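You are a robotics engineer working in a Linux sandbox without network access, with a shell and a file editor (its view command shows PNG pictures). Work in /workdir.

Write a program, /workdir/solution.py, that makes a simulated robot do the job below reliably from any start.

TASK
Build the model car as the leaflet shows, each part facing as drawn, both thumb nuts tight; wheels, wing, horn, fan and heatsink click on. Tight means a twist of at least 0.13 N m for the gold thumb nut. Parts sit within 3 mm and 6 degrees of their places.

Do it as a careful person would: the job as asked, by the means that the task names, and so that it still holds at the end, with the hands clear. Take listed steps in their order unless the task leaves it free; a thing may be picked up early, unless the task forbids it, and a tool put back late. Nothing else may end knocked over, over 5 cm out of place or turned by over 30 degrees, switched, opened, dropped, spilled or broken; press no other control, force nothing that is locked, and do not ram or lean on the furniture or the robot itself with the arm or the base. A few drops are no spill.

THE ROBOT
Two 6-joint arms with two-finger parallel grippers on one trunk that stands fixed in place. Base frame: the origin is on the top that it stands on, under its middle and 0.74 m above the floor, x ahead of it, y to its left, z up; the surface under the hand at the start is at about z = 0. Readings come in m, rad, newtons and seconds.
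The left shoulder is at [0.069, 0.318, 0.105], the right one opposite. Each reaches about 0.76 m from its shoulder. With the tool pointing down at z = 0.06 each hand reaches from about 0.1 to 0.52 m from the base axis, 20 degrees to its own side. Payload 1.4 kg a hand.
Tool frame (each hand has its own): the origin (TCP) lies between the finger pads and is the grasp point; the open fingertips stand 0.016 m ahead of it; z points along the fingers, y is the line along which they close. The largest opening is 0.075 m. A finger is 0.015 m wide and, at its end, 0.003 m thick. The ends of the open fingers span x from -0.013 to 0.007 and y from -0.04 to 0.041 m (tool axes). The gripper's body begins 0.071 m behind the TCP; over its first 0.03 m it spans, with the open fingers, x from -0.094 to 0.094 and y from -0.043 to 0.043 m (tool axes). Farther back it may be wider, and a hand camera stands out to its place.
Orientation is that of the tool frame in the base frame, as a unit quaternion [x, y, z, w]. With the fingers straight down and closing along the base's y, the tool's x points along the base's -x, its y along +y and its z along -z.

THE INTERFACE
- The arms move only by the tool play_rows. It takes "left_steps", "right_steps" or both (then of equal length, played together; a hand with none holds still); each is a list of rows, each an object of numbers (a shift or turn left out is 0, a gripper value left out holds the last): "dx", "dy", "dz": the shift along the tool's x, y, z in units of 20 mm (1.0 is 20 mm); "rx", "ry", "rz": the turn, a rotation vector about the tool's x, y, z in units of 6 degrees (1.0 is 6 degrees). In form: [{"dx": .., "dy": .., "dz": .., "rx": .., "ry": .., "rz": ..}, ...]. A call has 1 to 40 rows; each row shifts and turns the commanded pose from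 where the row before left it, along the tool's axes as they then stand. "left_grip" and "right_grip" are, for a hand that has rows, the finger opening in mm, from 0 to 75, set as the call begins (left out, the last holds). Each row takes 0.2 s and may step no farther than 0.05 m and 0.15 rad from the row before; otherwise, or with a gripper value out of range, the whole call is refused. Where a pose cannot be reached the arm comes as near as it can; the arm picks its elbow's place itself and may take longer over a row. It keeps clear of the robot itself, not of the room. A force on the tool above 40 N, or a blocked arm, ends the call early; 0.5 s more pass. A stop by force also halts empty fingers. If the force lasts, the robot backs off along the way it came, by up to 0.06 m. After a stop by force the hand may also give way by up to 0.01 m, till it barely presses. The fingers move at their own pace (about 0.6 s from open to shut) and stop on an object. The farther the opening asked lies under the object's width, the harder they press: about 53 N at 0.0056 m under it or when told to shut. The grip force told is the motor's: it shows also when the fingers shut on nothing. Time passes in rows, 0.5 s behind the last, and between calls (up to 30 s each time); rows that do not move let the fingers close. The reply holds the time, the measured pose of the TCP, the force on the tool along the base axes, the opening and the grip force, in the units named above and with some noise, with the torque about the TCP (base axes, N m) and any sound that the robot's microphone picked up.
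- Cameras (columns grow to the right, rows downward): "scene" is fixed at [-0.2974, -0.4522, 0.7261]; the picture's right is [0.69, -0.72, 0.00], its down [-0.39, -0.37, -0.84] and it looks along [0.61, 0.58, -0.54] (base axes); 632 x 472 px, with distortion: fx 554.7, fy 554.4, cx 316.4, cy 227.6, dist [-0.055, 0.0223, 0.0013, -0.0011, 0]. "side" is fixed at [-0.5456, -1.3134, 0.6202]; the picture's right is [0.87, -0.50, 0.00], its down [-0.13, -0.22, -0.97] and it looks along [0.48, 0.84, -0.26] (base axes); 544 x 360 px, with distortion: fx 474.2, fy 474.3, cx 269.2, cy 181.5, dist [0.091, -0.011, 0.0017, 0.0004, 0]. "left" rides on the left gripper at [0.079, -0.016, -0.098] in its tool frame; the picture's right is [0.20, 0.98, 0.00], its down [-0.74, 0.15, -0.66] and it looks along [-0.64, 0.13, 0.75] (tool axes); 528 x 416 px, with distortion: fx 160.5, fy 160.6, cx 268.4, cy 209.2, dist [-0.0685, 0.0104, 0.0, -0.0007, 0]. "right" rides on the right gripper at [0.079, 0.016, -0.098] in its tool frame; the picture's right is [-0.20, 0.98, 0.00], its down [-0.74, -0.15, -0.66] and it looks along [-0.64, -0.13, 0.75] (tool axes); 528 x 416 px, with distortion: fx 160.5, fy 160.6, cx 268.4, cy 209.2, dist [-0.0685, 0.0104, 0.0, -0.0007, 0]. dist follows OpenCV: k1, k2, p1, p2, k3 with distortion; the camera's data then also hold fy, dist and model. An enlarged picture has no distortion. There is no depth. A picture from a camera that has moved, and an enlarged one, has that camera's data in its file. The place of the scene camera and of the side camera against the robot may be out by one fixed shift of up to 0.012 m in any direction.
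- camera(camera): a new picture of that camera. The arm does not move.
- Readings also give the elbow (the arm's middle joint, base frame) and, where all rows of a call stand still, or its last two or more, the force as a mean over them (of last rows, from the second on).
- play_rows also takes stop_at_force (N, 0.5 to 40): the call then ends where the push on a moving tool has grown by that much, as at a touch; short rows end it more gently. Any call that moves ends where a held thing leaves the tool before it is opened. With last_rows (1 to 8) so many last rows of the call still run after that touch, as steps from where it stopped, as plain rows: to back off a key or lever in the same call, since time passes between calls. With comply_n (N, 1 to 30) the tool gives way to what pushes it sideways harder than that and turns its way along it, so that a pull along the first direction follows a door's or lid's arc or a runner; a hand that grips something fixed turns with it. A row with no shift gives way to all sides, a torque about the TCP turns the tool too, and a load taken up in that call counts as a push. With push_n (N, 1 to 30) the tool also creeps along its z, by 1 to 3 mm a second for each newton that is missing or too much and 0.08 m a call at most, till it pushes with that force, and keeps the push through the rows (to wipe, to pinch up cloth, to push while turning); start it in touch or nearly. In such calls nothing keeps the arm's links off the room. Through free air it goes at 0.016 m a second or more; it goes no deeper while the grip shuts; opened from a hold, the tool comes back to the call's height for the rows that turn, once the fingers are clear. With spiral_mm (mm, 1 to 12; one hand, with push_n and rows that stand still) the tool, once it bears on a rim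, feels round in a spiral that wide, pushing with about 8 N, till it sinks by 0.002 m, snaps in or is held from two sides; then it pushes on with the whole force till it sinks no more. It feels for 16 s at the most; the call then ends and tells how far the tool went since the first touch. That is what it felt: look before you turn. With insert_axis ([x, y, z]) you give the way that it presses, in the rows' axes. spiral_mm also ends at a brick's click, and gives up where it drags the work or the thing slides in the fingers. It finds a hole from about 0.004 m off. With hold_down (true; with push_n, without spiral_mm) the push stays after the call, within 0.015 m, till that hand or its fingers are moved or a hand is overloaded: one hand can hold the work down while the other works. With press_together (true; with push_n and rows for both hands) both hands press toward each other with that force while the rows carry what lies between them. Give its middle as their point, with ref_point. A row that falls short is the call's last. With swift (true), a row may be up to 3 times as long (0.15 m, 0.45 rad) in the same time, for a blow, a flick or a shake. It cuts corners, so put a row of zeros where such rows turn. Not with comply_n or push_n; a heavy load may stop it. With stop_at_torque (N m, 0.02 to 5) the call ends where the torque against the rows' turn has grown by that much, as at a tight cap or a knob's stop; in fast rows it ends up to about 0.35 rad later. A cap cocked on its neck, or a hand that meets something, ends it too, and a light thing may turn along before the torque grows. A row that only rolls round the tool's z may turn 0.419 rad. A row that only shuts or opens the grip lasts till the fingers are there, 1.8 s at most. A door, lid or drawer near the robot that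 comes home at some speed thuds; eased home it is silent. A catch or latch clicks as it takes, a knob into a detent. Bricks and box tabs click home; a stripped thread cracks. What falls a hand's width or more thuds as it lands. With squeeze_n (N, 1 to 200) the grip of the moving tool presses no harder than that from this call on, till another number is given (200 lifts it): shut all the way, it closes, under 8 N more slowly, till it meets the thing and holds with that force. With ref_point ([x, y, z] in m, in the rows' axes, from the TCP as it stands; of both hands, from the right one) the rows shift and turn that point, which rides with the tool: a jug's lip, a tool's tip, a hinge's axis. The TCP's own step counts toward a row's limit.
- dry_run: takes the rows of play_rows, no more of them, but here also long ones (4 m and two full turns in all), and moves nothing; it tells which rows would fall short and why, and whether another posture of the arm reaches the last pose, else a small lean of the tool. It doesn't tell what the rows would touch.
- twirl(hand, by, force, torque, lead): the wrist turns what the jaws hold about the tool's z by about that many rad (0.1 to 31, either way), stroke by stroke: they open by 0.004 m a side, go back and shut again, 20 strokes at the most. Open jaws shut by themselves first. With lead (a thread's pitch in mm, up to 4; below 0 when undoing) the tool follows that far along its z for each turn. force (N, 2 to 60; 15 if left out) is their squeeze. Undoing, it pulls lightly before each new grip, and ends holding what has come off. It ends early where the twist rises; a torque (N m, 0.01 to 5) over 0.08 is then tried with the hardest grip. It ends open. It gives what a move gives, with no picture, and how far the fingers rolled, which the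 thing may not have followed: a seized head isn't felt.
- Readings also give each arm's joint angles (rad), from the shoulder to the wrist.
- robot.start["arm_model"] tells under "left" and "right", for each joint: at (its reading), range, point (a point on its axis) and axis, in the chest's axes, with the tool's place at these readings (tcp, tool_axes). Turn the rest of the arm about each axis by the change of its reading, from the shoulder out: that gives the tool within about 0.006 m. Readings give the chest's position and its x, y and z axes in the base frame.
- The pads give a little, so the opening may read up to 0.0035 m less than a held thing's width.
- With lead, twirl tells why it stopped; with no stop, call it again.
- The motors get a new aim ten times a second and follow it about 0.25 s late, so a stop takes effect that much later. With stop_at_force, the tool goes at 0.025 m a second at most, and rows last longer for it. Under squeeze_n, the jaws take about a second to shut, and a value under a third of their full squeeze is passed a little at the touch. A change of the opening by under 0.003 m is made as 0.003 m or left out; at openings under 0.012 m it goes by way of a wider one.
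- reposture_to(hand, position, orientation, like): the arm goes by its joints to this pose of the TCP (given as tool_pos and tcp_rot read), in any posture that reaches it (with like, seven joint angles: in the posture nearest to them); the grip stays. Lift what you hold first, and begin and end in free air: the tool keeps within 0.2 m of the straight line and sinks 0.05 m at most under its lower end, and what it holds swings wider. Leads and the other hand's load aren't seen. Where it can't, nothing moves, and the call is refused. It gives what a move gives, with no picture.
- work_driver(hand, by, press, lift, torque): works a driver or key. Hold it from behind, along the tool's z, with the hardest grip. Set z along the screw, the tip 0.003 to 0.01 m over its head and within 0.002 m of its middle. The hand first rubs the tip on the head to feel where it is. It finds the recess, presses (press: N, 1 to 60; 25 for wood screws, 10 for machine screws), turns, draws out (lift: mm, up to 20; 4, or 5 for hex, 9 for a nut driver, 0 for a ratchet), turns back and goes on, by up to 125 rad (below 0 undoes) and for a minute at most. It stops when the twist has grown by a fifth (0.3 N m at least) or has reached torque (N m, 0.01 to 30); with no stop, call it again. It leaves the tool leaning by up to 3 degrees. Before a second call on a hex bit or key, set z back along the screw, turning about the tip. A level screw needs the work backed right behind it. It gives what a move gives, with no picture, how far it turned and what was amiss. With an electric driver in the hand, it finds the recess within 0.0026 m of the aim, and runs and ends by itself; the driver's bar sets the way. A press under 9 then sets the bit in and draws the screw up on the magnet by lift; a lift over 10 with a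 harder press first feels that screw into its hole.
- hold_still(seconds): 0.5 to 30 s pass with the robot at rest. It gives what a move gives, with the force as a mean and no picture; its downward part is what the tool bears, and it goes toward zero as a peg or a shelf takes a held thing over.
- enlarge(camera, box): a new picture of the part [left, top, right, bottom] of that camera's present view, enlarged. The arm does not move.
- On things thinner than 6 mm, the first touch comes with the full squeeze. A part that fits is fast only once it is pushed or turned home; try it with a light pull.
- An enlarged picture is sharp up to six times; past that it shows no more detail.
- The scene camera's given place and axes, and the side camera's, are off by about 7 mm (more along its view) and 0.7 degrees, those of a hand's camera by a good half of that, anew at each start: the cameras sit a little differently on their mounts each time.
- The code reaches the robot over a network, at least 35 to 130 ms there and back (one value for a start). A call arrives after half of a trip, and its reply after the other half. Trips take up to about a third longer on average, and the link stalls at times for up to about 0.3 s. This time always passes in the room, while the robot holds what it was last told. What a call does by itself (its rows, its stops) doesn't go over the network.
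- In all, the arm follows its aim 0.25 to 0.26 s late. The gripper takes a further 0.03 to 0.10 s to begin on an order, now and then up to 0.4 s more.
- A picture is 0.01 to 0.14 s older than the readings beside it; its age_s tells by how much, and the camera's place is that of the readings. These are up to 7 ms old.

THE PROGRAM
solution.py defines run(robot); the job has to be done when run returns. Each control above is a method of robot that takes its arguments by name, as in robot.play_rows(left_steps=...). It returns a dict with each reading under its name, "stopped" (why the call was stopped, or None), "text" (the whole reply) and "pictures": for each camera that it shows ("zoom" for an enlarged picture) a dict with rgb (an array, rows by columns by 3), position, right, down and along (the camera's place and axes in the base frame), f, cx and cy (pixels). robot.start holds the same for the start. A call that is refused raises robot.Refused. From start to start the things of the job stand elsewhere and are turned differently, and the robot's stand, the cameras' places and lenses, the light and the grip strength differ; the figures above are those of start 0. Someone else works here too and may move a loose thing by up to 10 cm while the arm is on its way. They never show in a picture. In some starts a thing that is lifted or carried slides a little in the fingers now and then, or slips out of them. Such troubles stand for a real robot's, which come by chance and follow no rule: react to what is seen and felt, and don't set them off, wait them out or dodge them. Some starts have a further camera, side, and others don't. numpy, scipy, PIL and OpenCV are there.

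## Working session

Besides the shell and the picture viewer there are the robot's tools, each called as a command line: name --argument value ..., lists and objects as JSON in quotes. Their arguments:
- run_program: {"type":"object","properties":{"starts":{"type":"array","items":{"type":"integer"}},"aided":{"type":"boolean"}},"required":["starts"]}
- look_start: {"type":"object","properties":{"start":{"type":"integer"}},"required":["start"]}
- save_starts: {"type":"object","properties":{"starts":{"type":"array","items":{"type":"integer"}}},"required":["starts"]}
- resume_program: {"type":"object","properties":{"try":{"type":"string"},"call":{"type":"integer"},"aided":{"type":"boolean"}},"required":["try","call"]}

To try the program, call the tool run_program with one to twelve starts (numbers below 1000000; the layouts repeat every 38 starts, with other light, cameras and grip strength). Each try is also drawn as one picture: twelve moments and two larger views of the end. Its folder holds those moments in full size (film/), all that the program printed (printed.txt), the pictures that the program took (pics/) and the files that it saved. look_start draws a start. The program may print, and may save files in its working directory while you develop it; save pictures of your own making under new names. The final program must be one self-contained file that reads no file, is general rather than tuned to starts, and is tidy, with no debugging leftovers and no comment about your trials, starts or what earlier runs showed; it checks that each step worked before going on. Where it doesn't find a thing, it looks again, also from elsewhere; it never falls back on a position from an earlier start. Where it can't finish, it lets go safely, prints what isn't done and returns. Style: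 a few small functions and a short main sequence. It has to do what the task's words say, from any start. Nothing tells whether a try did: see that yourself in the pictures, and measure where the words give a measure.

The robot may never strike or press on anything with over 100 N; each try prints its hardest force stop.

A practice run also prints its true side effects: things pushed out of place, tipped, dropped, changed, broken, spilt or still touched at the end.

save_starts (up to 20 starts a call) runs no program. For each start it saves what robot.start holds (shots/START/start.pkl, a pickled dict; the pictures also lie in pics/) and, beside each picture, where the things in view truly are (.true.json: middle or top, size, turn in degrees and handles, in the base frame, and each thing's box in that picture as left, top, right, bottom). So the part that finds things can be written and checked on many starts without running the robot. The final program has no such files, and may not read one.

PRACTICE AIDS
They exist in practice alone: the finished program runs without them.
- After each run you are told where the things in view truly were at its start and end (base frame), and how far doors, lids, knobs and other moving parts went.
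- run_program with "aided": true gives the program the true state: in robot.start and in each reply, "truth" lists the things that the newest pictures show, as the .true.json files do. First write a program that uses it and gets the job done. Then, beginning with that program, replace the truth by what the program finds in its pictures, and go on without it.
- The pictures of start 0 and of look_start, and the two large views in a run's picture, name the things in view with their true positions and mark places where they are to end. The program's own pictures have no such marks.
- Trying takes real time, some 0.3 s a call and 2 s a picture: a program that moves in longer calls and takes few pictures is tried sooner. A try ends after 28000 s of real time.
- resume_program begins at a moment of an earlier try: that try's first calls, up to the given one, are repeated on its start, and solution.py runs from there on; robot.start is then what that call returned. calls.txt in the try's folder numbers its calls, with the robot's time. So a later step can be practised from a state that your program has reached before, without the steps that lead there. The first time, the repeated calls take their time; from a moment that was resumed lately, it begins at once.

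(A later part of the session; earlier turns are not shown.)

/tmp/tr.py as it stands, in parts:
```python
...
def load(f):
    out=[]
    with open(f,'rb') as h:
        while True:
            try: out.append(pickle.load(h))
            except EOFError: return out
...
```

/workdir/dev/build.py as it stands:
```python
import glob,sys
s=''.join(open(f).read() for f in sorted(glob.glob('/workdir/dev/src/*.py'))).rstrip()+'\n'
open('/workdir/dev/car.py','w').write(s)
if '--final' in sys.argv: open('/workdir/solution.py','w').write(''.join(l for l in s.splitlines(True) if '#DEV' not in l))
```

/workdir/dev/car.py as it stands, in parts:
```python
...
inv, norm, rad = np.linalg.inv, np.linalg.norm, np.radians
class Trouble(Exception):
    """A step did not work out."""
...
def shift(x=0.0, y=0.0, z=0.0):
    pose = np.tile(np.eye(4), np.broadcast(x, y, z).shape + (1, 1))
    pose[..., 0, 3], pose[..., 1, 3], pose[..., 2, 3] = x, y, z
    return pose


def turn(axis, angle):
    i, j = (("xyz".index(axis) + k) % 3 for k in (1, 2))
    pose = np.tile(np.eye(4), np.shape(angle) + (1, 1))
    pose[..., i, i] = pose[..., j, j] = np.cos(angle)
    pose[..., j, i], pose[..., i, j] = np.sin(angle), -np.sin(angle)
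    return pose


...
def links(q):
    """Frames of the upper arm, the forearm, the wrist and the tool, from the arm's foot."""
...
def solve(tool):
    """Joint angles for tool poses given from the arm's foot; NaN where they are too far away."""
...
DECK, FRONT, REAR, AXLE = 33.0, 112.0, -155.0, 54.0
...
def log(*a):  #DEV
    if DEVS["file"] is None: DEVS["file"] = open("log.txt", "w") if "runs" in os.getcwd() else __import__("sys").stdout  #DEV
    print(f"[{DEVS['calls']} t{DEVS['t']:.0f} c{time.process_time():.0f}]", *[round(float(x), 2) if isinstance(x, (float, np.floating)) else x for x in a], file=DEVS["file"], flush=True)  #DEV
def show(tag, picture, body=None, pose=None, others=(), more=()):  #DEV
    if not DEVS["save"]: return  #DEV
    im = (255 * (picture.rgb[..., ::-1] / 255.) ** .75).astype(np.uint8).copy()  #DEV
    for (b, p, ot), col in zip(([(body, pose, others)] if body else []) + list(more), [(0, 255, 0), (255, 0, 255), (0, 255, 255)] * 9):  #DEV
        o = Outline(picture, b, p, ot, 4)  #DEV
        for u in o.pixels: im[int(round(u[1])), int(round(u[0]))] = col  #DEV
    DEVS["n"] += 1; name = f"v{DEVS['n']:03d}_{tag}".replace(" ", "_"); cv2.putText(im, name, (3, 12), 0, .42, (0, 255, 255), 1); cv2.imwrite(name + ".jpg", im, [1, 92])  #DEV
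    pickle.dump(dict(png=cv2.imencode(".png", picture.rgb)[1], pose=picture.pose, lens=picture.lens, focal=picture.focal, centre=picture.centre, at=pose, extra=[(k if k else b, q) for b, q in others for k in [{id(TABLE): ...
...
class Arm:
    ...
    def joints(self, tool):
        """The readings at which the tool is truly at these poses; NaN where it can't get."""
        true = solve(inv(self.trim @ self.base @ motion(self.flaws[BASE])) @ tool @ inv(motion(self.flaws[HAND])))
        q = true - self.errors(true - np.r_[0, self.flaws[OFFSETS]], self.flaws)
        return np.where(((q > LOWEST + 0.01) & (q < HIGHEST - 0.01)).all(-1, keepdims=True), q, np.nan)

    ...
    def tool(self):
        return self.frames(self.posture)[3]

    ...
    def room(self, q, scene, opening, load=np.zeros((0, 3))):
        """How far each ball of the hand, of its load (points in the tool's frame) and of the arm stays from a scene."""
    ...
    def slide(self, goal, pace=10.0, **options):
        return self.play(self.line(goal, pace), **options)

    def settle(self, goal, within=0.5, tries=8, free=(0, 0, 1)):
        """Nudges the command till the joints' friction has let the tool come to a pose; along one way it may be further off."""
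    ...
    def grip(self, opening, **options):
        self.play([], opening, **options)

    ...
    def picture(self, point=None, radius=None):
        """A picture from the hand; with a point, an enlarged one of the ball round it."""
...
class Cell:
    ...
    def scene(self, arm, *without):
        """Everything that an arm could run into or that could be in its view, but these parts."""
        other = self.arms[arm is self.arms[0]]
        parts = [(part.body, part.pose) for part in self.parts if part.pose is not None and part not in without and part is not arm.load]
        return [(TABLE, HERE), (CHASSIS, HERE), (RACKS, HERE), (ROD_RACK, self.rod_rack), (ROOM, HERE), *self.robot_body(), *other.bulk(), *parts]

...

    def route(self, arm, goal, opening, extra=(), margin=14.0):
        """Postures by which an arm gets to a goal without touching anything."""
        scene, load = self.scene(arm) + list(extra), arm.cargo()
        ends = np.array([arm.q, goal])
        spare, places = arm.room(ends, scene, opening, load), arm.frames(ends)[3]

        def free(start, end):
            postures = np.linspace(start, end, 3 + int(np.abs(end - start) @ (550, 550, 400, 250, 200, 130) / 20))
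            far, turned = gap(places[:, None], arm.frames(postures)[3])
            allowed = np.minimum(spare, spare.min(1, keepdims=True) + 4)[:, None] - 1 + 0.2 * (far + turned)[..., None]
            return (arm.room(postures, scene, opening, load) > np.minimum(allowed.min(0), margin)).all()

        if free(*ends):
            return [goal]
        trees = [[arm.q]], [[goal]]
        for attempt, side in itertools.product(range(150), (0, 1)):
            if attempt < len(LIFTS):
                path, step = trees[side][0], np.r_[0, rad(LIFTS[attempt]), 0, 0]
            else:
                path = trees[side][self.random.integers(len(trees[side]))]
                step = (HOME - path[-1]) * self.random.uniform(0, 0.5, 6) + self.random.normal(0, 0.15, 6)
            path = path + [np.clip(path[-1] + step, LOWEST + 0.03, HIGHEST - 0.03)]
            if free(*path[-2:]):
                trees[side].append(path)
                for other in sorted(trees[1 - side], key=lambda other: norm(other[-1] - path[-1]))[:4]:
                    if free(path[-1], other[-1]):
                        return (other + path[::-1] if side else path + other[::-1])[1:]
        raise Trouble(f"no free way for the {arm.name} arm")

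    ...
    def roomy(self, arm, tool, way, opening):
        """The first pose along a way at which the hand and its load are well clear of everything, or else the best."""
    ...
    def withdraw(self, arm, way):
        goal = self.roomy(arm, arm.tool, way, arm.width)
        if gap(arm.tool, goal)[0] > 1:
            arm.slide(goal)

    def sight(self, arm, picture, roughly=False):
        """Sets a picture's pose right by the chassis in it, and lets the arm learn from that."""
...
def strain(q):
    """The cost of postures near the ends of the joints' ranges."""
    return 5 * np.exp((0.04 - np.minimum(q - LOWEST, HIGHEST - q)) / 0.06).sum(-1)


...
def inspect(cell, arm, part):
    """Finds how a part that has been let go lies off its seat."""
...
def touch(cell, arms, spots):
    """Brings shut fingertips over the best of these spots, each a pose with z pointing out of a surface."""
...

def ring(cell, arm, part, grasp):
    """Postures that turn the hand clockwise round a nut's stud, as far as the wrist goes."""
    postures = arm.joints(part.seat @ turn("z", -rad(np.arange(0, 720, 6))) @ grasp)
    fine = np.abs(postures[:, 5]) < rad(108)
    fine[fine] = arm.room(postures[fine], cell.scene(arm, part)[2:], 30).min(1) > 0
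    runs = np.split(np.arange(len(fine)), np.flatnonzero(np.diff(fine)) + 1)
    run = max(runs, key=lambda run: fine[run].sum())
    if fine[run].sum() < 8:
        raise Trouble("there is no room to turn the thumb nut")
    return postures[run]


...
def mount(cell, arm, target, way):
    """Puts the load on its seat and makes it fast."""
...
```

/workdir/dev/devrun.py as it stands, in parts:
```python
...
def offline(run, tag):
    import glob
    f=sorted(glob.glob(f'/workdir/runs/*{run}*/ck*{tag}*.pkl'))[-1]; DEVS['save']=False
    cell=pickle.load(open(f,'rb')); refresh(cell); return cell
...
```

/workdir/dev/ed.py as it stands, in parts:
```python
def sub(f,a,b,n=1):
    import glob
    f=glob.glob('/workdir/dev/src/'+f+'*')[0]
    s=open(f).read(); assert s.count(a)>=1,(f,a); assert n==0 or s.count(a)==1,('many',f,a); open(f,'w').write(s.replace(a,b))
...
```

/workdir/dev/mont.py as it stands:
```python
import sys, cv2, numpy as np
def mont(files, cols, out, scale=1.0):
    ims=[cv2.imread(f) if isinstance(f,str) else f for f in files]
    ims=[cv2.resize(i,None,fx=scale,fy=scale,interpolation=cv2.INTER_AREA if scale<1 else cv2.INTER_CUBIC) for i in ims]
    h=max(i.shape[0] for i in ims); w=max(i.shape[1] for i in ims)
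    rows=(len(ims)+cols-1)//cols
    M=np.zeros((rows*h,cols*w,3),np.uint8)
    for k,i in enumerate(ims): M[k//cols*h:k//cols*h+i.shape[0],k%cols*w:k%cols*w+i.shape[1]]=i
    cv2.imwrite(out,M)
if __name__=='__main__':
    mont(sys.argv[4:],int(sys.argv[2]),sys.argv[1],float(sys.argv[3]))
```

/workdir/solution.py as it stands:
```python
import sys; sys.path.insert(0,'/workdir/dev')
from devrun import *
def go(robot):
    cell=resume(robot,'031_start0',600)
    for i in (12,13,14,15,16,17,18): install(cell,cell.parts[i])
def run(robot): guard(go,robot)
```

```bash
cd /workdir; dev/mv 032 3 0.85 33 37 39 41 42 44 45 46 47; ls runs/003_start0/pics/ | head -30
```

```text
000_left.json
000_left.png
000_right.json
000_right.png
000_scene.json
000_scene.png
000_side.json
000_side.png
001_zoom.json
001_zoom.png
002_zoom.json
002_zoom.png
003_zoom.json
003_zoom.png
004_zoom.json
004_zoom.png
005_zoom.json
005_zoom.png
006_zoom.json
006_zoom.png
007_zoom.json
007_zoom.png
008_zoom.json
008_zoom.png
009_zoom.json
009_zoom.png
010_zoom.json
010_zoom.png
```

View /tmp/a.png

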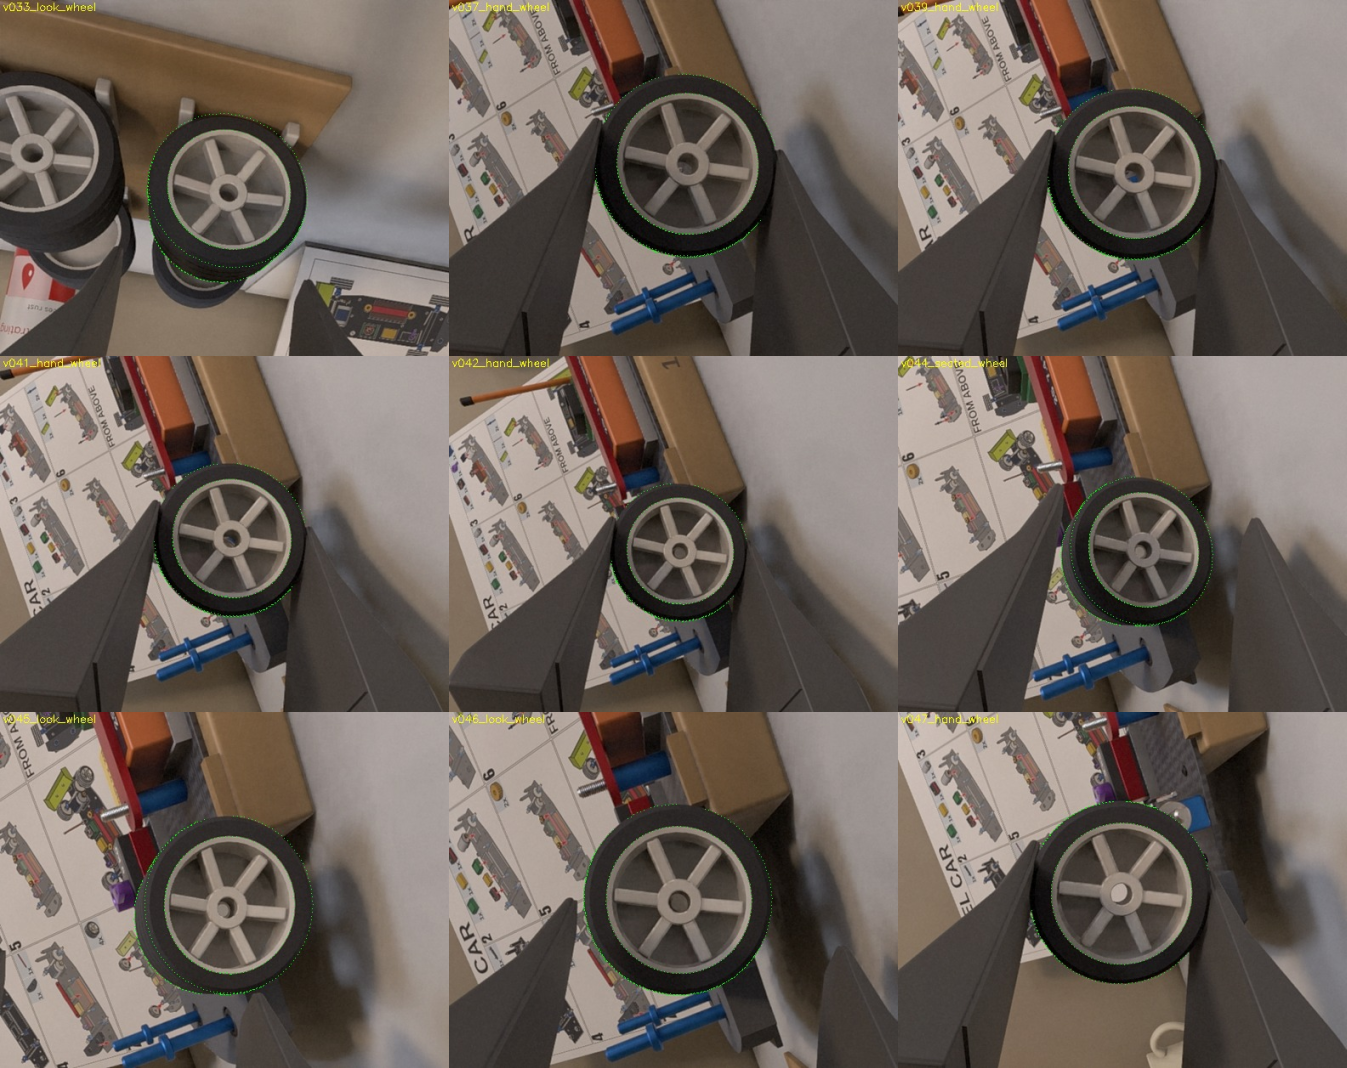

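```bash
cd /workdir; grep "NOTE" runs/032_start0/log.txt | cut -c1-600; python3 - <<'E'
import pickle,numpy as np
f=open('runs/032_start0/trace.pkl','rb')
while True:
    try: d=pickle.load(f)
    except EOFError: break
    if d['call']>=807: print(d['call'],d['options'],d['force'],d['stopped'] and d['stopped'][:30],len(d['cmd']))
E
cat runs/032_start0/*.txt | grep -i -m5 "wheel"| cut -c1-300; ls runs/032_start0 | grep -v "^v0\|^ck"
```

```text
[653 t871 c6]   NOTE right None ['heard: snap'] F [-7.0, -0.8, 21.0]
[741 t961 c12]   NOTE left stopped in row 3 (left hand): it sank and bears again, or is held from two sides; the commanded pose is now the measured one ['the left tool went since the first touch: [0.0011, -0.0001, -0.0146]', 'stopped in row 3 (left hand): it sank and bears again, or is held from two sides; the commanded pose is now the measured one'] F [0.3, 0.1, 0.5]
[811 t1042 c20]   NOTE left stopped in row 3 (left hand): it sank and bears again, or is held from two sides; the commanded pose is now the measured one ['the left tool went since the first touch: [0.0104, 0.0023, 0.0003]', 'stopped in row 3 (left hand): it sank and bears again, or is held from two sides; the commanded pose is now the measured one'] F [0.3, 3.2, -0.4]
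807 {} [0.0, -5.9, -0.6] None 1
808 {} [-2.2, 0.5, -0.3] None 4
809 {'push_n': 5, 'insert_axis': [np.float64(-0.7491841594673756), np.float64(-0.05331450898395383), np.float64(0.6602125842744901)]} [-5.0, 2.7, -0.4] None 3
811 {'push_n': 5, 'insert_axis': [np.float64(-0.7485189574963533), np.float64(-0.05338277605966749), np.float64(0.660961154369856)], 'spiral_mm': 3} [0.3, 3.2, -0.4] stopped in row 3 (left hand):  3
813 {'push_n': 12, 'insert_axis': [np.float64(-0.7661734235617126), np.float64(-0.08727986158331195), np.float64(0.6366792825901748)]} [-11.2, 5.5, 2.9] None 3
814 {'push_n': 17, 'insert_axis': [np.float64(-0.7657245127274714), np.float64(-0.08671551898808172), np.float64(0.6372961536531772)]} [-13.9, 6.8, 4.8] None 3
815 {'push_n': 22, 'insert_axis': [np.float64(-0.7648887621724517), np.float64(-0.08593778965878564), np.float64(0.6384041634378517)]} [-18.0, 7.3, 6.2] None 3
816 {'push_n': 26, 'insert_axis': [np.float64(-0.7639290780040665), np.float64(-0.08471963014453726), np.float64(0.639714738089717)]} [-25.3, 8.8, 8.8] None 3
817 {'push_n': 30, 'insert_axis': [np.float64(-0.7632170504226112), np.float64(-0.0836909419089136), np.float64(0.6406992728777484)]} [-29.3, 10.8, 10.9] None 3
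818 {'push_n': 30, 'insert_axis': [np.float64(-0.7619659646272854), np.float64(-0.08196325973345736), np.float64(0.6424094417735415)]} [-30.1, 10.8, 11.6] None 3
820 {'left_grip': 64.4} [-1.5, 1.1, -0.3] None 1
821 {} [0.3, 2.9, -0.5] None 3
823 {} [1.0, 1.4, -0.5] None 1
824 {} [-1.2, 1.1, -2.9] None 1
827 {'left_grip': 75.0} [-1.3, 2.9, 0.2] None 10
829 {} [0.2, 0.0, 2.5] None 3
831 {} [-0.2, 1.1, 3.0] None 5
832 {} [-0.7, -0.3, 1.2] None 1
834 {} [-0.7, 2.4, -0.5] None 7
835 {} [-1.5, 2.3, 0.2] None 1
836 {} [-1.2, 0.1, -0.7] None 1
837 {'left_grip': 0.0} [0.1, 0.7, 0.8] None 1
838 {} [2.1, -4.9, -0.5] None 3
839 {} [-2.8, 2.3, -3.2] None 5
841 {} [-0.5, -0.2, -0.2] None 2
[779 t993 c17]   direct wheel 4.76 ideal 1.29 [3.49 3.49]
[779 t993 c17]   plan wheel left total 4.76 seat way [ 0.  0. 35.] width 58 tilt 48.0 awk 1.63 2.53 0.6
[784 t1001 c17]   look wheel [0.72 0.72] [ 0.22  0.33  0.71 -0.22 -0.25 -0.68] at [  61.79 -290.67   34.22    0.36  -90.25   -0.7 ]
[786 t1002 c18]   look wheel [0.71 0.7 ] [-1.01 -0.43  0.59 -0.05 -0.09 -0.17] at [  61.21 -291.09   33.21    0.46  -90.34   -0.88]
[822 t1052 c21]   INSPECT wheel 0.75 [-0.32 -0.59 -0.41 -0.45 -0.2   0.02]
calls.txt
film
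film.png
log.txt
pics
printed.txt
solution.py
trace.pkl
```

```bash
cd /workdir; python3 dev/mont.py /tmp/a.png 2 1.2 runs/003_start0/pics/00[5-8]_zoom.png
```

```text
(no output)
```

View /tmp/a.png

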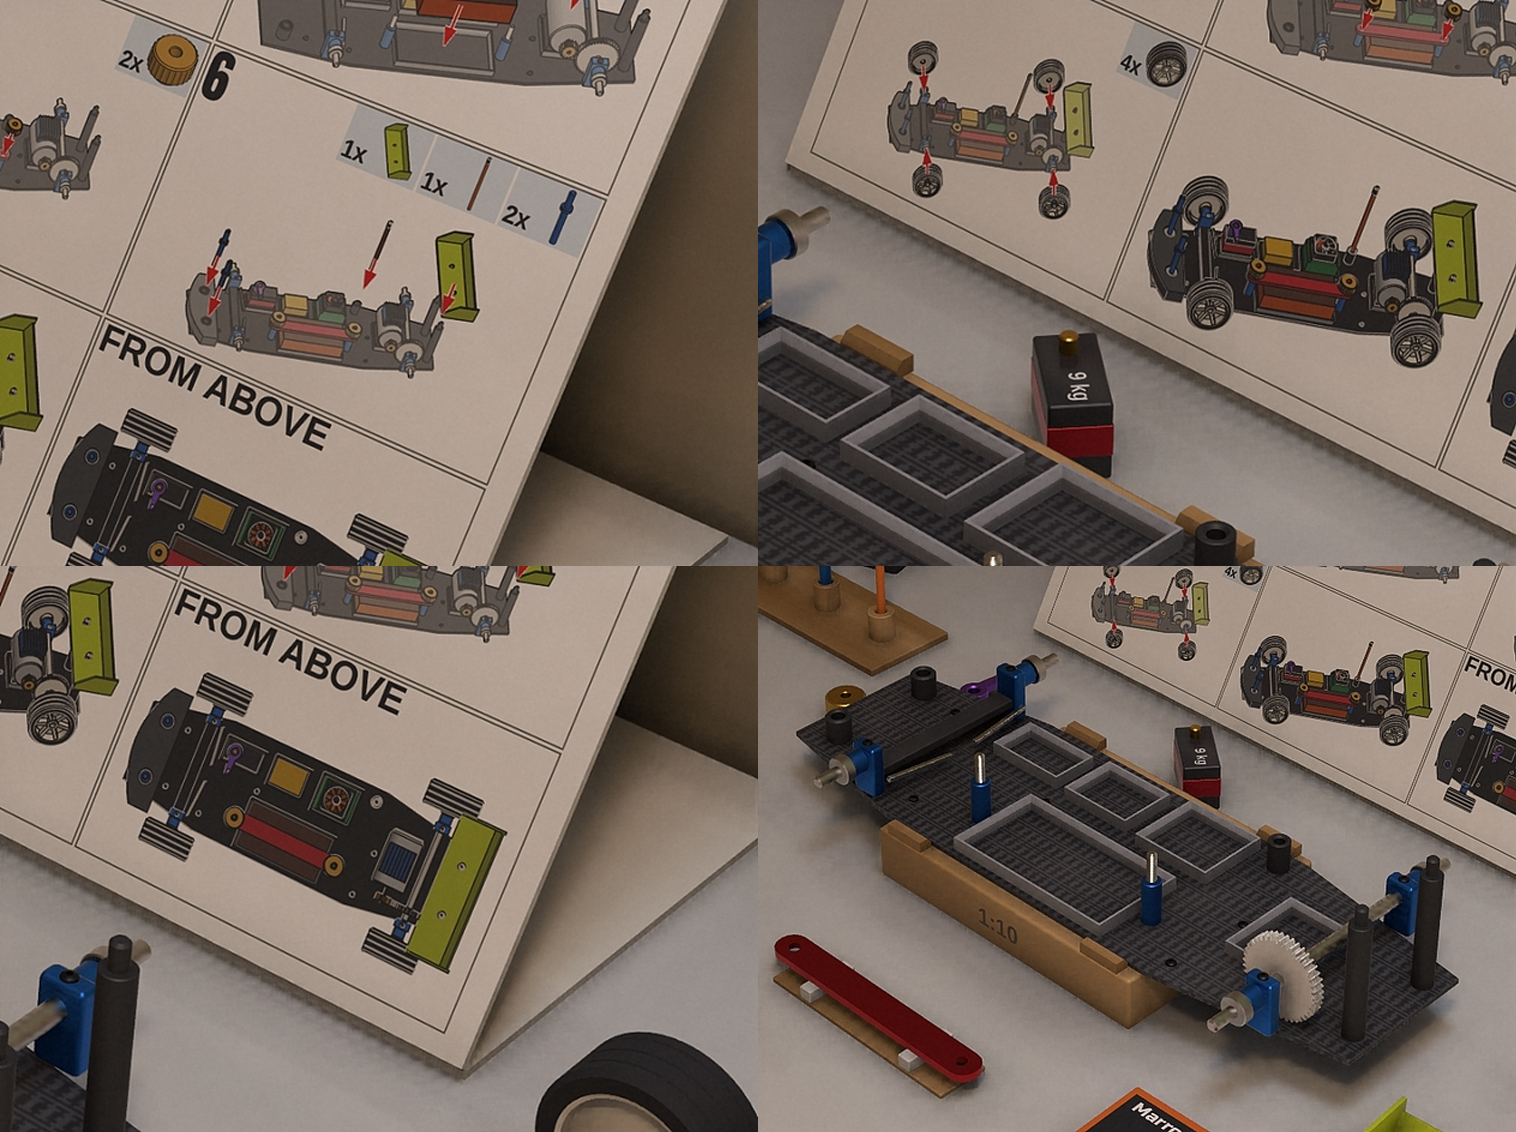

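```bash
cd /workdir; cat dev/src/20_kinematics.py; grep -n "^def " dev/src/10_geometry.py | tr '\n' ';'; cat > dev/stiff.py <<'E'
import sys,pickle; sys.path.insert(0,'/workdir/dev')
from car import *
A=[];b=[]
def jac(q):
    T=links(q)[3]; J=np.zeros((6,6))
    for i in range(6):
        d=np.zeros(6); d[i]=1e-5; U=links(q+d)[3]
        J[:3,i]=(U-T)[:3,3]/1e-5/1000; J[3:,i]=Rotation.from_matrix(U[:3,:3]@T[:3,:3].T).as_rotvec()/1e-5
    return J
for r in '020_start0','031_start0','032_start0':
    f=open(f'runs/{r}/trace.pkl','rb')
    while True:
        try: d=pickle.load(f)
        except EOFError: break
        if 'push_n' in d['options'] or d['stopped']: continue
        e=d['cmd'][-1]-d['q']
        if np.abs(e).max()>0.08: continue
        M=inv(jac(d['q']).T)[:3]*e
        A.append(M); b.append(d['force'])
A=np.concatenate(A); b=np.concatenate(b); w=np.ones(len(b))
for _ in range(8):
    K=np.linalg.lstsq(A*w[:,None],-b*w,rcond=None)[0]; r=A@K+b; w=1/np.sqrt(1+(r/0.7)**2)
print(K,len(b),np.median(np.abs(r)),np.median(np.abs(b)))
E
python3 dev/stiff.py
```

```text
# ---------------------------------------------------------------- the arm's links

SHOULDER, UPPER, FORE, CRANK, WRIST = 20.0, 264.0, 252.24, 0.2402, 74.0
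TOOL = shift(44.0, 0, 166.3)
LOWEST = np.array([-2.0, -1.536, 0.4, -1.536, -1.536, -2.059])
HIGHEST = np.array([2.0, 2.059, 3.054, 1.536, 1.536, 2.059])


def links(q):
    """Frames of the upper arm, the forearm, the wrist and the tool, from the arm's foot."""
    q = np.moveaxis(np.asarray(q), -1, 0)
    upper = turn("z", q[0]) @ shift(SHOULDER) @ turn("y", q[1])
    fore = upper @ shift(z=UPPER) @ turn("y", q[2] - CRANK)
    wrist = fore @ shift(z=FORE) @ turn("y", q[3] + CRANK) @ shift(z=WRIST)
    return upper, fore, wrist, wrist @ turn("x", q[4]) @ turn("z", q[5]) @ TOOL


def solve(tool):
    """Joint angles for tool poses given from the arm's foot; NaN where they are too far away."""
    centre = (tool @ inv(TOOL))[..., :3, 3]
    swing = np.arctan2(centre[..., 1], centre[..., 0])
    rot = turn("z", -swing) @ tool
    pitch = np.arctan2(rot[..., 0, 2], rot[..., 2, 2]) % (2 * np.pi)
    out = norm(centre[..., :2], axis=-1) - SHOULDER - WRIST * np.sin(pitch)
    up = centre[..., 2] - WRIST * np.cos(pitch)
    cosine = (out ** 2 + up ** 2 - UPPER ** 2 - FORE ** 2) / (2 * UPPER * FORE)
    bend = np.arccos(np.where(np.abs(cosine) < 1, cosine, np.nan))
    lean = np.arctan2(out, up) - np.arctan2(FORE * np.sin(bend), UPPER + FORE * np.cos(bend))
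    return np.stack([swing, lean, bend + CRANK, pitch - lean - bend - CRANK, -np.arcsin(np.clip(rot[..., 1, 2], -1, 1)),
                     np.arctan2(rot[..., 1, 0], rot[..., 1, 1])], -1)


17:def shift(x=0.0, y=0.0, z=0.0):;23:def turn(axis, angle):;31:def motion(step):;39:def step_of(pose):;44:def gap(a, b):;50:def carry(pose, points):;54:def unit(v):;58:def spread(*sigmas):;63:def adjoint(pose):;93:def prism(outline, z0, z1, paint, top=None, round_=False):;98:def along_x(outline, x0, x1, paint):;102:def oblong(x, y, length, width):;106:def box(x, y, length, width, z0, z1, paint):;110:def rod(x, y, radius, z0, z1, paint, top_radius=None):;116:def hole(x, y, radius, z, paint="any"):;120:def rim(x, y, length, width, profile, paint):;126:def filleted(radius, solids):;130:def moved(pose, solids):;134:def across(y, z, solids):;139:def mirrored(solids):;160:def cast(scene, eye, rays):;180:def clearance(scene, centres, radii, enough=20.0):;197:def outside(points, low, high):;[ 9.8  12.95 13.63  7.41  4.91 -2.54] 1917 1.01284300587574 1.1
```

```bash
cd /workdir; cat >> dev/devrun.py <<'E'
def jac(q):
    T=links(q)[3]; J=np.zeros((6,6))
    for i in range(6):
        d=np.zeros(6); d[i]=1e-5; U=links(q+d)[3]
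        J[:3,i]=(U-T)[:3,3]/1e-5/1000; J[3:,i]=Rotation.from_matrix(U[:3,:3]@T[:3,:3].T).as_rotvec()/1e-5
    return J
def tell(arm,tag=''):
    W=np.r_[arm.reply[arm.name+'_contact_force'],arm.reply[arm.name+'_ft_torque']]; e=solve(arm.command)-arm.q; tau=-jac(arm.q).T@W
    log(tag,'W',W,'e',e*1000,'tau',tau,'K',np.round(tau/e),'tool',arm.tool[:3,3],arm.reply.get('heard'))
E
dev/res 032 over_wheel "arm=cell.busy; part=arm.load; target=min(part.seat@part.folds,key=lambda t:gap(t,arm.tool@inv(arm.grasp))[1]); engage(cell,arm,target); arm.restate(arm.reading); checkpoint(cell,'engaged'); t0=arm.tool; tell(arm)
    for d in range(2,22,2):
        ok=arm.play([arm.joints(shift(d)@t0)]*2); tell(arm,d)
        if not ok or arm.reply.get('heard'): break
    log(measure(cell,arm,target)*DEG)"
```

```text
032_start0 797
```

resume_program --try "032_start0" --call 797

```text
start 0: the program ran to its end; ended at 1055 s after 26 calls; force stops 0; side effects: car wheel0 is still touched; picture: runs/033_start0/film.png
truly, at the start (base frame, m): car motor middle [0.17, 0.039, 0.022], turned -103.0 degrees; steering servo middle [0.493, 0.254, 0.017], turned -130.0 degrees; yellow receiver middle [0.176, 0.287, 0.009], turned 139.0 degrees; green speed controller middle [0.3, 0.454, 0.012], turned -92.0 degrees; hardcase battery middle [0.259, 0.048, 0.012], turned -89.0 degrees; battery strap middle [0.245, 0.23, 0.012], turned -90.0 degrees; front bumper middle [0.075, 0.486, 0.008], turned 56.0 degrees; body post middle [0.475, 0.59, 0.04], turned -90.0 degrees; body post middle [0.475, 0.54, 0.04], turned -90.0 degrees; aerial tube middle [0.474, 0.487, 0.061], turned -90.0 degrees; motor heatsink middle [0.477, -0.203, 0.009], turned -142.0 degrees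; steering horn middle [0.474, 0.4, 0.006], turned 89.0 degrees; cooling fan middle [0.543, 0.563, 0.006], turned 17.0 degrees; gold thumb nut middle [0.123, 0.357, 0.007], turned -25.0 degrees; gold thumb nut middle [0.409, 0.444, 0.007], turned -63.0 degrees; rear wing middle [0.339, -0.066, 0.011], turned 3.0 degrees
truly, at the end (base frame, m): car motor middle [0.385, 0.104, 0.055], turned -90.0 degrees; steering servo middle [0.421, 0.298, 0.05], turned -90.0 degrees; yellow receiver middle [0.422, 0.243, 0.042], turned 90.0 degrees; green speed controller middle [0.422, 0.187, 0.045], turned 90.0 degrees; hardcase battery middle [0.362, 0.223, 0.045], turned -90.0 degrees; battery strap middle [0.362, 0.223, 0.059], turned -90.0 degrees; front bumper middle [0.391, 0.394, 0.041], turned -90.0 degrees; body post middle [0.361, 0.39, 0.068], turned -106.0 degrees; body post middle [0.421, 0.389, 0.068], turned -102.0 degrees; aerial tube middle [0.439, 0.146, 0.089], turned -148.0 degrees; motor heatsink middle [0.393, 0.104, 0.08], turned 90.0 degrees; steering horn middle [0.413, 0.308, 0.067], turned -90.0 degrees; cooling fan middle [0.422, 0.187, 0.059], turned -1.0 degrees; gold thumb nut middle [0.123, 0.357, 0.007], turned -25.0 degrees; gold thumb nut middle [0.362, 0.164, 0.068], turned 79.0 degrees; rear wing middle [0.39, 0.037, 0.107], turned -90.0 degrees
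```

```bash
cd /workdir; W=260 dev/lg | grep -v "in hand\|look "
```

```text
[804 t1028 c2] aligned [-0.36 0.16 18.04 0.07 0.11 0.03]
[806 t1031 c2] pressed 5 {} moved [0.18 -0.36 0.2 ] F [-5.0, 2.0, -0.8]
[808 t1031 c3] pushed [-2.07 0.97 13.93 1.86 0.91 0.8 ]
[809 t1043 c3] NOTE left stopped in row 3 (left hand): it sank and bears again, or is held from two sides; the commanded pose is now the measured one ['the left tool went since the first touch: [0.0113, 0.0042, 0.0007]', 'stopped in row 3 (left hand): it sank 
[809 t1043 c3] pressed 5 {'spiral_mm': 3} moved [11.55 4.06 1.6 ] F [-0.2, -0.8, -0.8]
[810 t1043 c3] pushed [-0.3 0.67 2.81 5.72 3.47 3.08]
[811 t1043 c3] W [0.1 -0.2 0.7 0. -0.04 0.04] e [-1.82 1.23 -1.52 3.64 -0.04 1.39] tau [0.01 0.14 0.08 -0.04 -0.15 0.02] K [-6. 111. -55. -12. 3565. 17.] tool [-93.44 117.73 58.95] None
[812 t1045 c3] 2 W [-1.5 1. 0.1 -0.03 0. -0.01] e [-4.15 0.58 -2.72 -8.05 0.04 -7.55] tau [-0.3 -0.01 -0.06 -0.06 0.15 -0.01] K [73. -25. 22. 7. 4049. 1.] tool [-93.04 117.66 59.12] None
[813 t1046 c3] 4 W [-5.4 3.2 -0.4 -0.13 -0.13 -0.03] e [-8.48 2.65 -5.92 -12.09 1.78 -10.81] tau [-1.01 -0.13 -0.35 -0.13 0.5 -0.12] K [119. -50. 59. 11. 280. 11.] tool [-92.38 117.57 59.04] None
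[814 t1047 c3] 6 W [-6.5 0.9 1.4 -0.05 -0.25 0. ] e [-12.96 2.93 -6.79 -24.05 5.68 -15.71] tau [-0.58 0.18 -0.76 -0.51 0.22 -0.12] K [45. 63. 111. 21. 39. 8.] tool [-92.3 117.2 59.25] None
[815 t1048 c3] 8 W [-6. 1.8 1.1 -0.08 -0.19 0. ] e [-18.08 3.66 -8.39 -35.09 8.65 -21.11] tau [-0.75 0.12 -0.54 -0.4 0.28 -0.09] K [42. 34. 65. 11. 32. 4.] tool [-92.21 116.93 59.46] None
[816 t1049 c3] 10 W [-6.8 2.4 0.9 -0.11 -0.19 0.01] e [-22.21 4.82 -9.24 -45.42 12.54 -25.63] tau [-0.95 0.07 -0.61 -0.41 0.38 -0.09] K [43. 14. 66. 9. 30. 4.] tool [-91.94 116.75 59.64] None
[817 t1050 c3] 12 W [-8.9 2.4 2. -0.14 -0.23 -0.02] e [-24.38 5.57 -8.03 -55.6 19.14 -22.13] tau [-1.04 0.19 -0.88 -0.7 0.38 -0.09] K [43. 34. 110. 13. 20. 4.] tool [-91.4 116.58 59.92] None
[818 t1051 c3] 14 W [-8.9 4.2 1.8 -0.1 -0.25 0.02] e [-27.81 8.54 -10.72 -62.78 22.51 -23.14] tau [-1.48 0.27 -0.44 -0.43 0.47 -0.15] K [53. 31. 41. 7. 21. 7.] tool [-91.05 116.2 60.06] None
[819 t1052 c3] 16 W [-11.3 4. 2. -0.14 -0.34 0.08] e [-30.94 9.44 -10.26 -76.47 25.95 -26.74] tau [-1.63 0.25 -0.91 -0.69 0.55 -0.16] K [53. 26. 89. 9. 21. 6.] tool [-90.78 115.75 60.67] None
[820 t1053 c3] 18 W [-13.4 3.3 3.7 -0.09 -0.44 0.07] e [-34.34 10.76 -11.18 -86.88 30.17 -25.84] tau [-1.58 0.55 -1.18 -1. 0.44 -0.2 ] K [46. 51. 106. 12. 14. 8.] tool [-90.51 115.38 60.96] None
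[821 t1054 c3] 20 W [-14.4 6. 3.9 -0.14 -0.42 0.12] e [-38.28 12.76 -13.78 -94.28 33.63 -29.3 ] tau [-2.3 0.6 -0.77 -0.85 0.58 -0.19] K [60. 47. 56. 9. 17. 7.] tool [-90.25 115.18 60.82] None
[823 t1054 c3] [-0.32 1.54 2.13 9.41 3.93 4.26]
```

```bash
cd /workdir; export OMP_NUM_THREADS=1; ls runs/032_start0/ck*; cat > /tmp/t.py <<'E'
import sys; sys.path.insert(0,'/workdir/dev')
from devrun import *
cell=offline('032','placed_wheel'); arm=cell.busy; part=cell.parts[16]
print(np.degrees(arm.q), arm.width, arm.opening)
sc=cell.scene(arm); r=arm.room(arm.q,sc,arm.width); print(r.min(), r.argmin(), np.sort(r)[:8])
g=cell.roomy(arm,arm.tool,part.seat[:3,2],arm.width); print(g[:3,3],arm.tool[:3,3], np.degrees(arm.joints(g)), arm.room(arm.joints(g),sc,arm.width).min())
class X(Exception): pass
def travel(arm,goal,opening=None,extra=()):
    print('goal',np.degrees(goal)); 
    for w in 0,arm.width:
        r=arm.room(goal,sc,w); print(w,r.min(),r.argmin(),len(arm.balls))
    raise X
cell.travel=travel
try: touch(cell,cell.arms,[part.seat@shift(z=25)])
except X: pass
E
python3 /tmp/t.py
```

```text
runs/032_start0/ck0616_over_wing.pkl
runs/032_start0/ck0631_placed_wing.pkl
runs/032_start0/ck0660_done_wing.pkl
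runs/032_start0/ck0677_over_aerial.pkl
runs/032_start0/ck0693_placed_aerial.pkl
runs/032_start0/ck0694_done_aerial.pkl
runs/032_start0/ck0723_over_body_post.pkl
runs/032_start0/ck0746_placed_body_post.pkl
runs/032_start0/ck0747_done_body_post.pkl
runs/032_start0/ck0762_over_body_post.pkl
runs/032_start0/ck0778_placed_body_post.pkl
runs/032_start0/ck0779_done_body_post.pkl
runs/032_start0/ck0797_over_wheel.pkl
runs/032_start0/ck0822_placed_wheel.pkl
[ 54.76   5.97 134.75  55.88  59.51  32.8 ] 64.3 64.4
7.66166718193701 13 [ 7.66  8.5   9.08 10.13 11.04 12.49 12.67 12.78]
[-121.24  113.74   60.47] [-115.24  113.74   60.47] [ 55.93   5.89 135.1   57.6   58.99  35.1 ] 11.247714983530813
[0 t0 c1]   touch left [-89.7 112.   54. ] 30.0
goal [ 63.6  -22.01 154.85  31.23  68.24  29.48]
0 14.014130300438124 1 75
64.3 14.349405621911913 72 75
```

```bash
cd /workdir; export OMP_NUM_THREADS=1; cat dev/ed.py; cat > /tmp/e.py <<'E'
import sys; sys.path.insert(0,'/workdir/dev')
from ed import *
sub('60','def route(self, arm, goal, opening, extra=(), margin=14.0):\n        """Postures by which an arm gets to a goal without touching anything."""',
 'def route(self, arm, goal, opening, extra=(), margin=14.0):\n        """Postures by which an arm gets to a goal without touching anything; with a smaller margin if it has to be."""')
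sub('60','range(150), (0, 1)','range(70), (0, 1)')
sub('60','''        raise Trouble(f"no free way for the {arm.name} arm")''','''        if margin < 4:
            raise Trouble(f"no free way for the {arm.name} arm")
        return self.route(arm, goal, opening, extra, margin - 5.5)''')
sub('90','''def ring(cell''','''def pinch(cell, part):
    """Squeezes a wheel home between one finger on its hub and the other behind the axle's mount. Tells whether it clicked."""
    out, choices = part.seat[0, 2], []
    leans, flips = (np.ravel(grid) for grid in np.meshgrid(rad(np.arange(-60, 61, 6)), rad([90, -90])))
    tools = (shift(out * 70.5, part.seat[1, 3], AXLE) @ turn("x", leans) @ turn("y", np.pi + out * rad(10)) @ turn("z", flips) @ shift(-3, 0, -16))
    cell.withdraw(cell.busy, part.seat[:3, 2])
    for arm in cell.arms:
        postures = arm.joints(tools @ shift(z=[[-3], [-12], [-24], [-40]]))
        fine = ~np.isnan(postures).any((0, 2))
        for room, q, tool in zip(arm.room(postures[:, fine], cell.scene(arm), 54).min((0, 2)), postures[0, fine], tools[fine]):
            choices += [(4 * tool[2, 2] + 4 / room + strain(q) + (arm is not cell.busy), arm, tool)] if room > 0.3 else []
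    if not choices:
        raise Trouble("the hands can't get round the wheel")
    _, arm, tool = min(choices, key=lambda choice: choice[0])
    log("  pinch", arm.name, len(choices), _, tool[:3, 2], np.degrees(arm.joints(tool)))  #DEV
    cell.approach(arm, tool @ shift(z=-36), -tool[:3, 2], 54)
    for height in 36, 10:
        cell.sight(arm, arm.picture(part.seat[:3, 3], 120))
        arm.slide(tool @ shift(z=-height), 6)
        arm.settle(tool @ shift(z=-height), 0.8, 4, tool[:3, 2])
    arm.slide(tool @ shift(z=1.5), 3)
    arm.settle(tool, 0.8, 2, (0, 0, 0))
    log("  at", (arm.tool - tool)[:3, 3]); show("pinch", arm.picture(part.seat[:3, 3], 70))  #DEV
    arm.grip(0)
    log("  pinched", arm.width, (arm.tool - tool)[:3, 3], arm.reply[arm.name + "_grasp_force"]); show("pinch", arm.picture(part.seat[:3, 3], 70))  #DEV
    clicked = bool(arm.reply.get("heard"))
    arm.grip(54)
    arm.slide(tool @ shift(z=-36))
    inspect(cell, arm, part)
    cell.withdraw(arm, -tool[:3, 2])
    return clicked


def ring(cell''')
E
python3 /tmp/e.py; python3 dev/build.py; cat > /tmp/t.py <<'E'
import sys; sys.path.insert(0,'/workdir/dev')
from devrun import *
cell=offline('032','placed_wheel')
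class X(Exception): pass
def approach(*a): raise X
cell.approach=approach; cell.withdraw=lambda *a:None
for i in 16,17,18,19:
    part=cell.parts[i]; part.pose=part.seat@shift(z=1)
    try: pinch(cell,part)
    except X: pass
    except Trouble as t: print(t)
E
python3 /tmp/t.py
```

```text
def sub(f,a,b,n=1):
    import glob
    f=glob.glob('/workdir/dev/src/'+f+'*')[0]
    s=open(f).read(); assert s.count(a)>=1,(f,a); assert n==0 or s.count(a)==1,('many',f,a); open(f,'w').write(s.replace(a,b))
def between(f,a,b,new):
    """replaces from a up to (not including) b"""
    import glob
    f=glob.glob('/workdir/dev/src/'+f+'*')[0]
    s=open(f).read(); i=s.index(a); j=len(s) if b is None else s.index(b,i+1); open(f,'w').write(s[:i]+new+s[j:])
[0 t0 c1]   pinch left 29 -2.53 [ 0.17  0.   -0.98] [ 23.48 -11.55 127.8   49.45   3.58 -67.14]
[0 t0 c1]   pinch left 7 -1.14 [ 0.17 -0.49 -0.85] [-39.68  -5.06 123.87  28.51  16.38  43.13]
the hands can't get round the wheel
[0 t0 c1]   pinch left 1 -1.06 [-0.17 -0.49 -0.85] [-22.72  41.26  61.3   70.79  32.12  69.25]
```

```bash
cd /workdir; dev/res 032 placed_wheel "log(pinch(cell,cell.parts[16])); cell.parts[16].fitted=True; checkpoint(cell,'done wheel')"
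```

```text
032_start0 822
```

resume_program --try "032_start0" --call 822

```text
start 0: the program ran to its end; ended at 1076 s after 19 calls; force stops 0; side effects: none; picture: runs/034_start0/film.png
truly, at the start (base frame, m): car motor middle [0.17, 0.039, 0.022], turned -103.0 degrees; steering servo middle [0.493, 0.254, 0.017], turned -130.0 degrees; yellow receiver middle [0.176, 0.287, 0.009], turned 139.0 degrees; green speed controller middle [0.3, 0.454, 0.012], turned -92.0 degrees; hardcase battery middle [0.259, 0.048, 0.012], turned -89.0 degrees; battery strap middle [0.245, 0.23, 0.012], turned -90.0 degrees; front bumper middle [0.075, 0.486, 0.008], turned 56.0 degrees; body post middle [0.475, 0.59, 0.04], turned -90.0 degrees; body post middle [0.475, 0.54, 0.04], turned -90.0 degrees; aerial tube middle [0.474, 0.487, 0.061], turned -90.0 degrees; motor heatsink middle [0.477, -0.203, 0.009], turned -142.0 degrees; steering horn middle [0.474, 0.4, 0.006], turned 89.0 degrees; cooling fan middle [0.543, 0.563, 0.006], turned 17.0 degrees; gold thumb nut middle [0.123, 0.357, 0.007], turned -25.0 degrees; gold thumb nut middle [0.409, 0.444, 0.007], turned -63.0 degrees; rear wing middle [0.339, -0.066, 0.011], turned 3.0 degrees
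truly, at the end (base frame, m): car motor middle [0.385, 0.103, 0.055], turned -90.0 degrees; steering servo middle [0.42, 0.298, 0.05], turned -90.0 degrees; yellow receiver middle [0.421, 0.243, 0.042], turned 90.0 degrees; green speed controller middle [0.421, 0.187, 0.045], turned 90.0 degrees; hardcase battery middle [0.362, 0.222, 0.045], turned -90.0 degrees; battery strap middle [0.361, 0.223, 0.059], turned -90.0 degrees; front bumper middle [0.389, 0.394, 0.041], turned -90.0 degrees; body post middle [0.359, 0.389, 0.068], turned -105.0 degrees; body post middle [0.419, 0.389, 0.068], turned -102.0 degrees; aerial tube middle [0.44, 0.147, 0.089], turned -148.0 degrees; motor heatsink middle [0.393, 0.103, 0.08], turned 90.0 degrees; steering horn middle [0.412, 0.308, 0.067], turned -90.0 degrees; cooling fan middle [0.421, 0.187, 0.059], turned 0.0 degrees; gold thumb nut middle [0.362, 0.163, 0.068], turned 79.0 degrees; rear wing middle [0.391, 0.037, 0.107], turned -90.0 degrees; car wheel middle [0.312, 0.341, 0.054], turned -90.0 degrees
```

```bash
cd /workdir; dev/lg; dev/mv 034 3 0.85 1 2 3
```

```text
[823 t1054 c1] pinch left 29 -2.53 [0.17 0. -0.98] [23.48 -11.55 127.8 49.45 3.58 -67.14]
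[834 t1066 c2] at [-0.45 -0.34 -1.16]
[836 t1072 c2] NOTE left None ['heard: snap'] F [0.8, 0.5, -0.4]
[836 t1072 c2] pinched 41.8 [2.73 -0.38 -0.3 ] 53.2
[840 t1074 c2] INSPECT wheel 0.8 [-0.17 0.86 0.51 0.03 -0.17 0.75]
[841 t1076 c2] True
```

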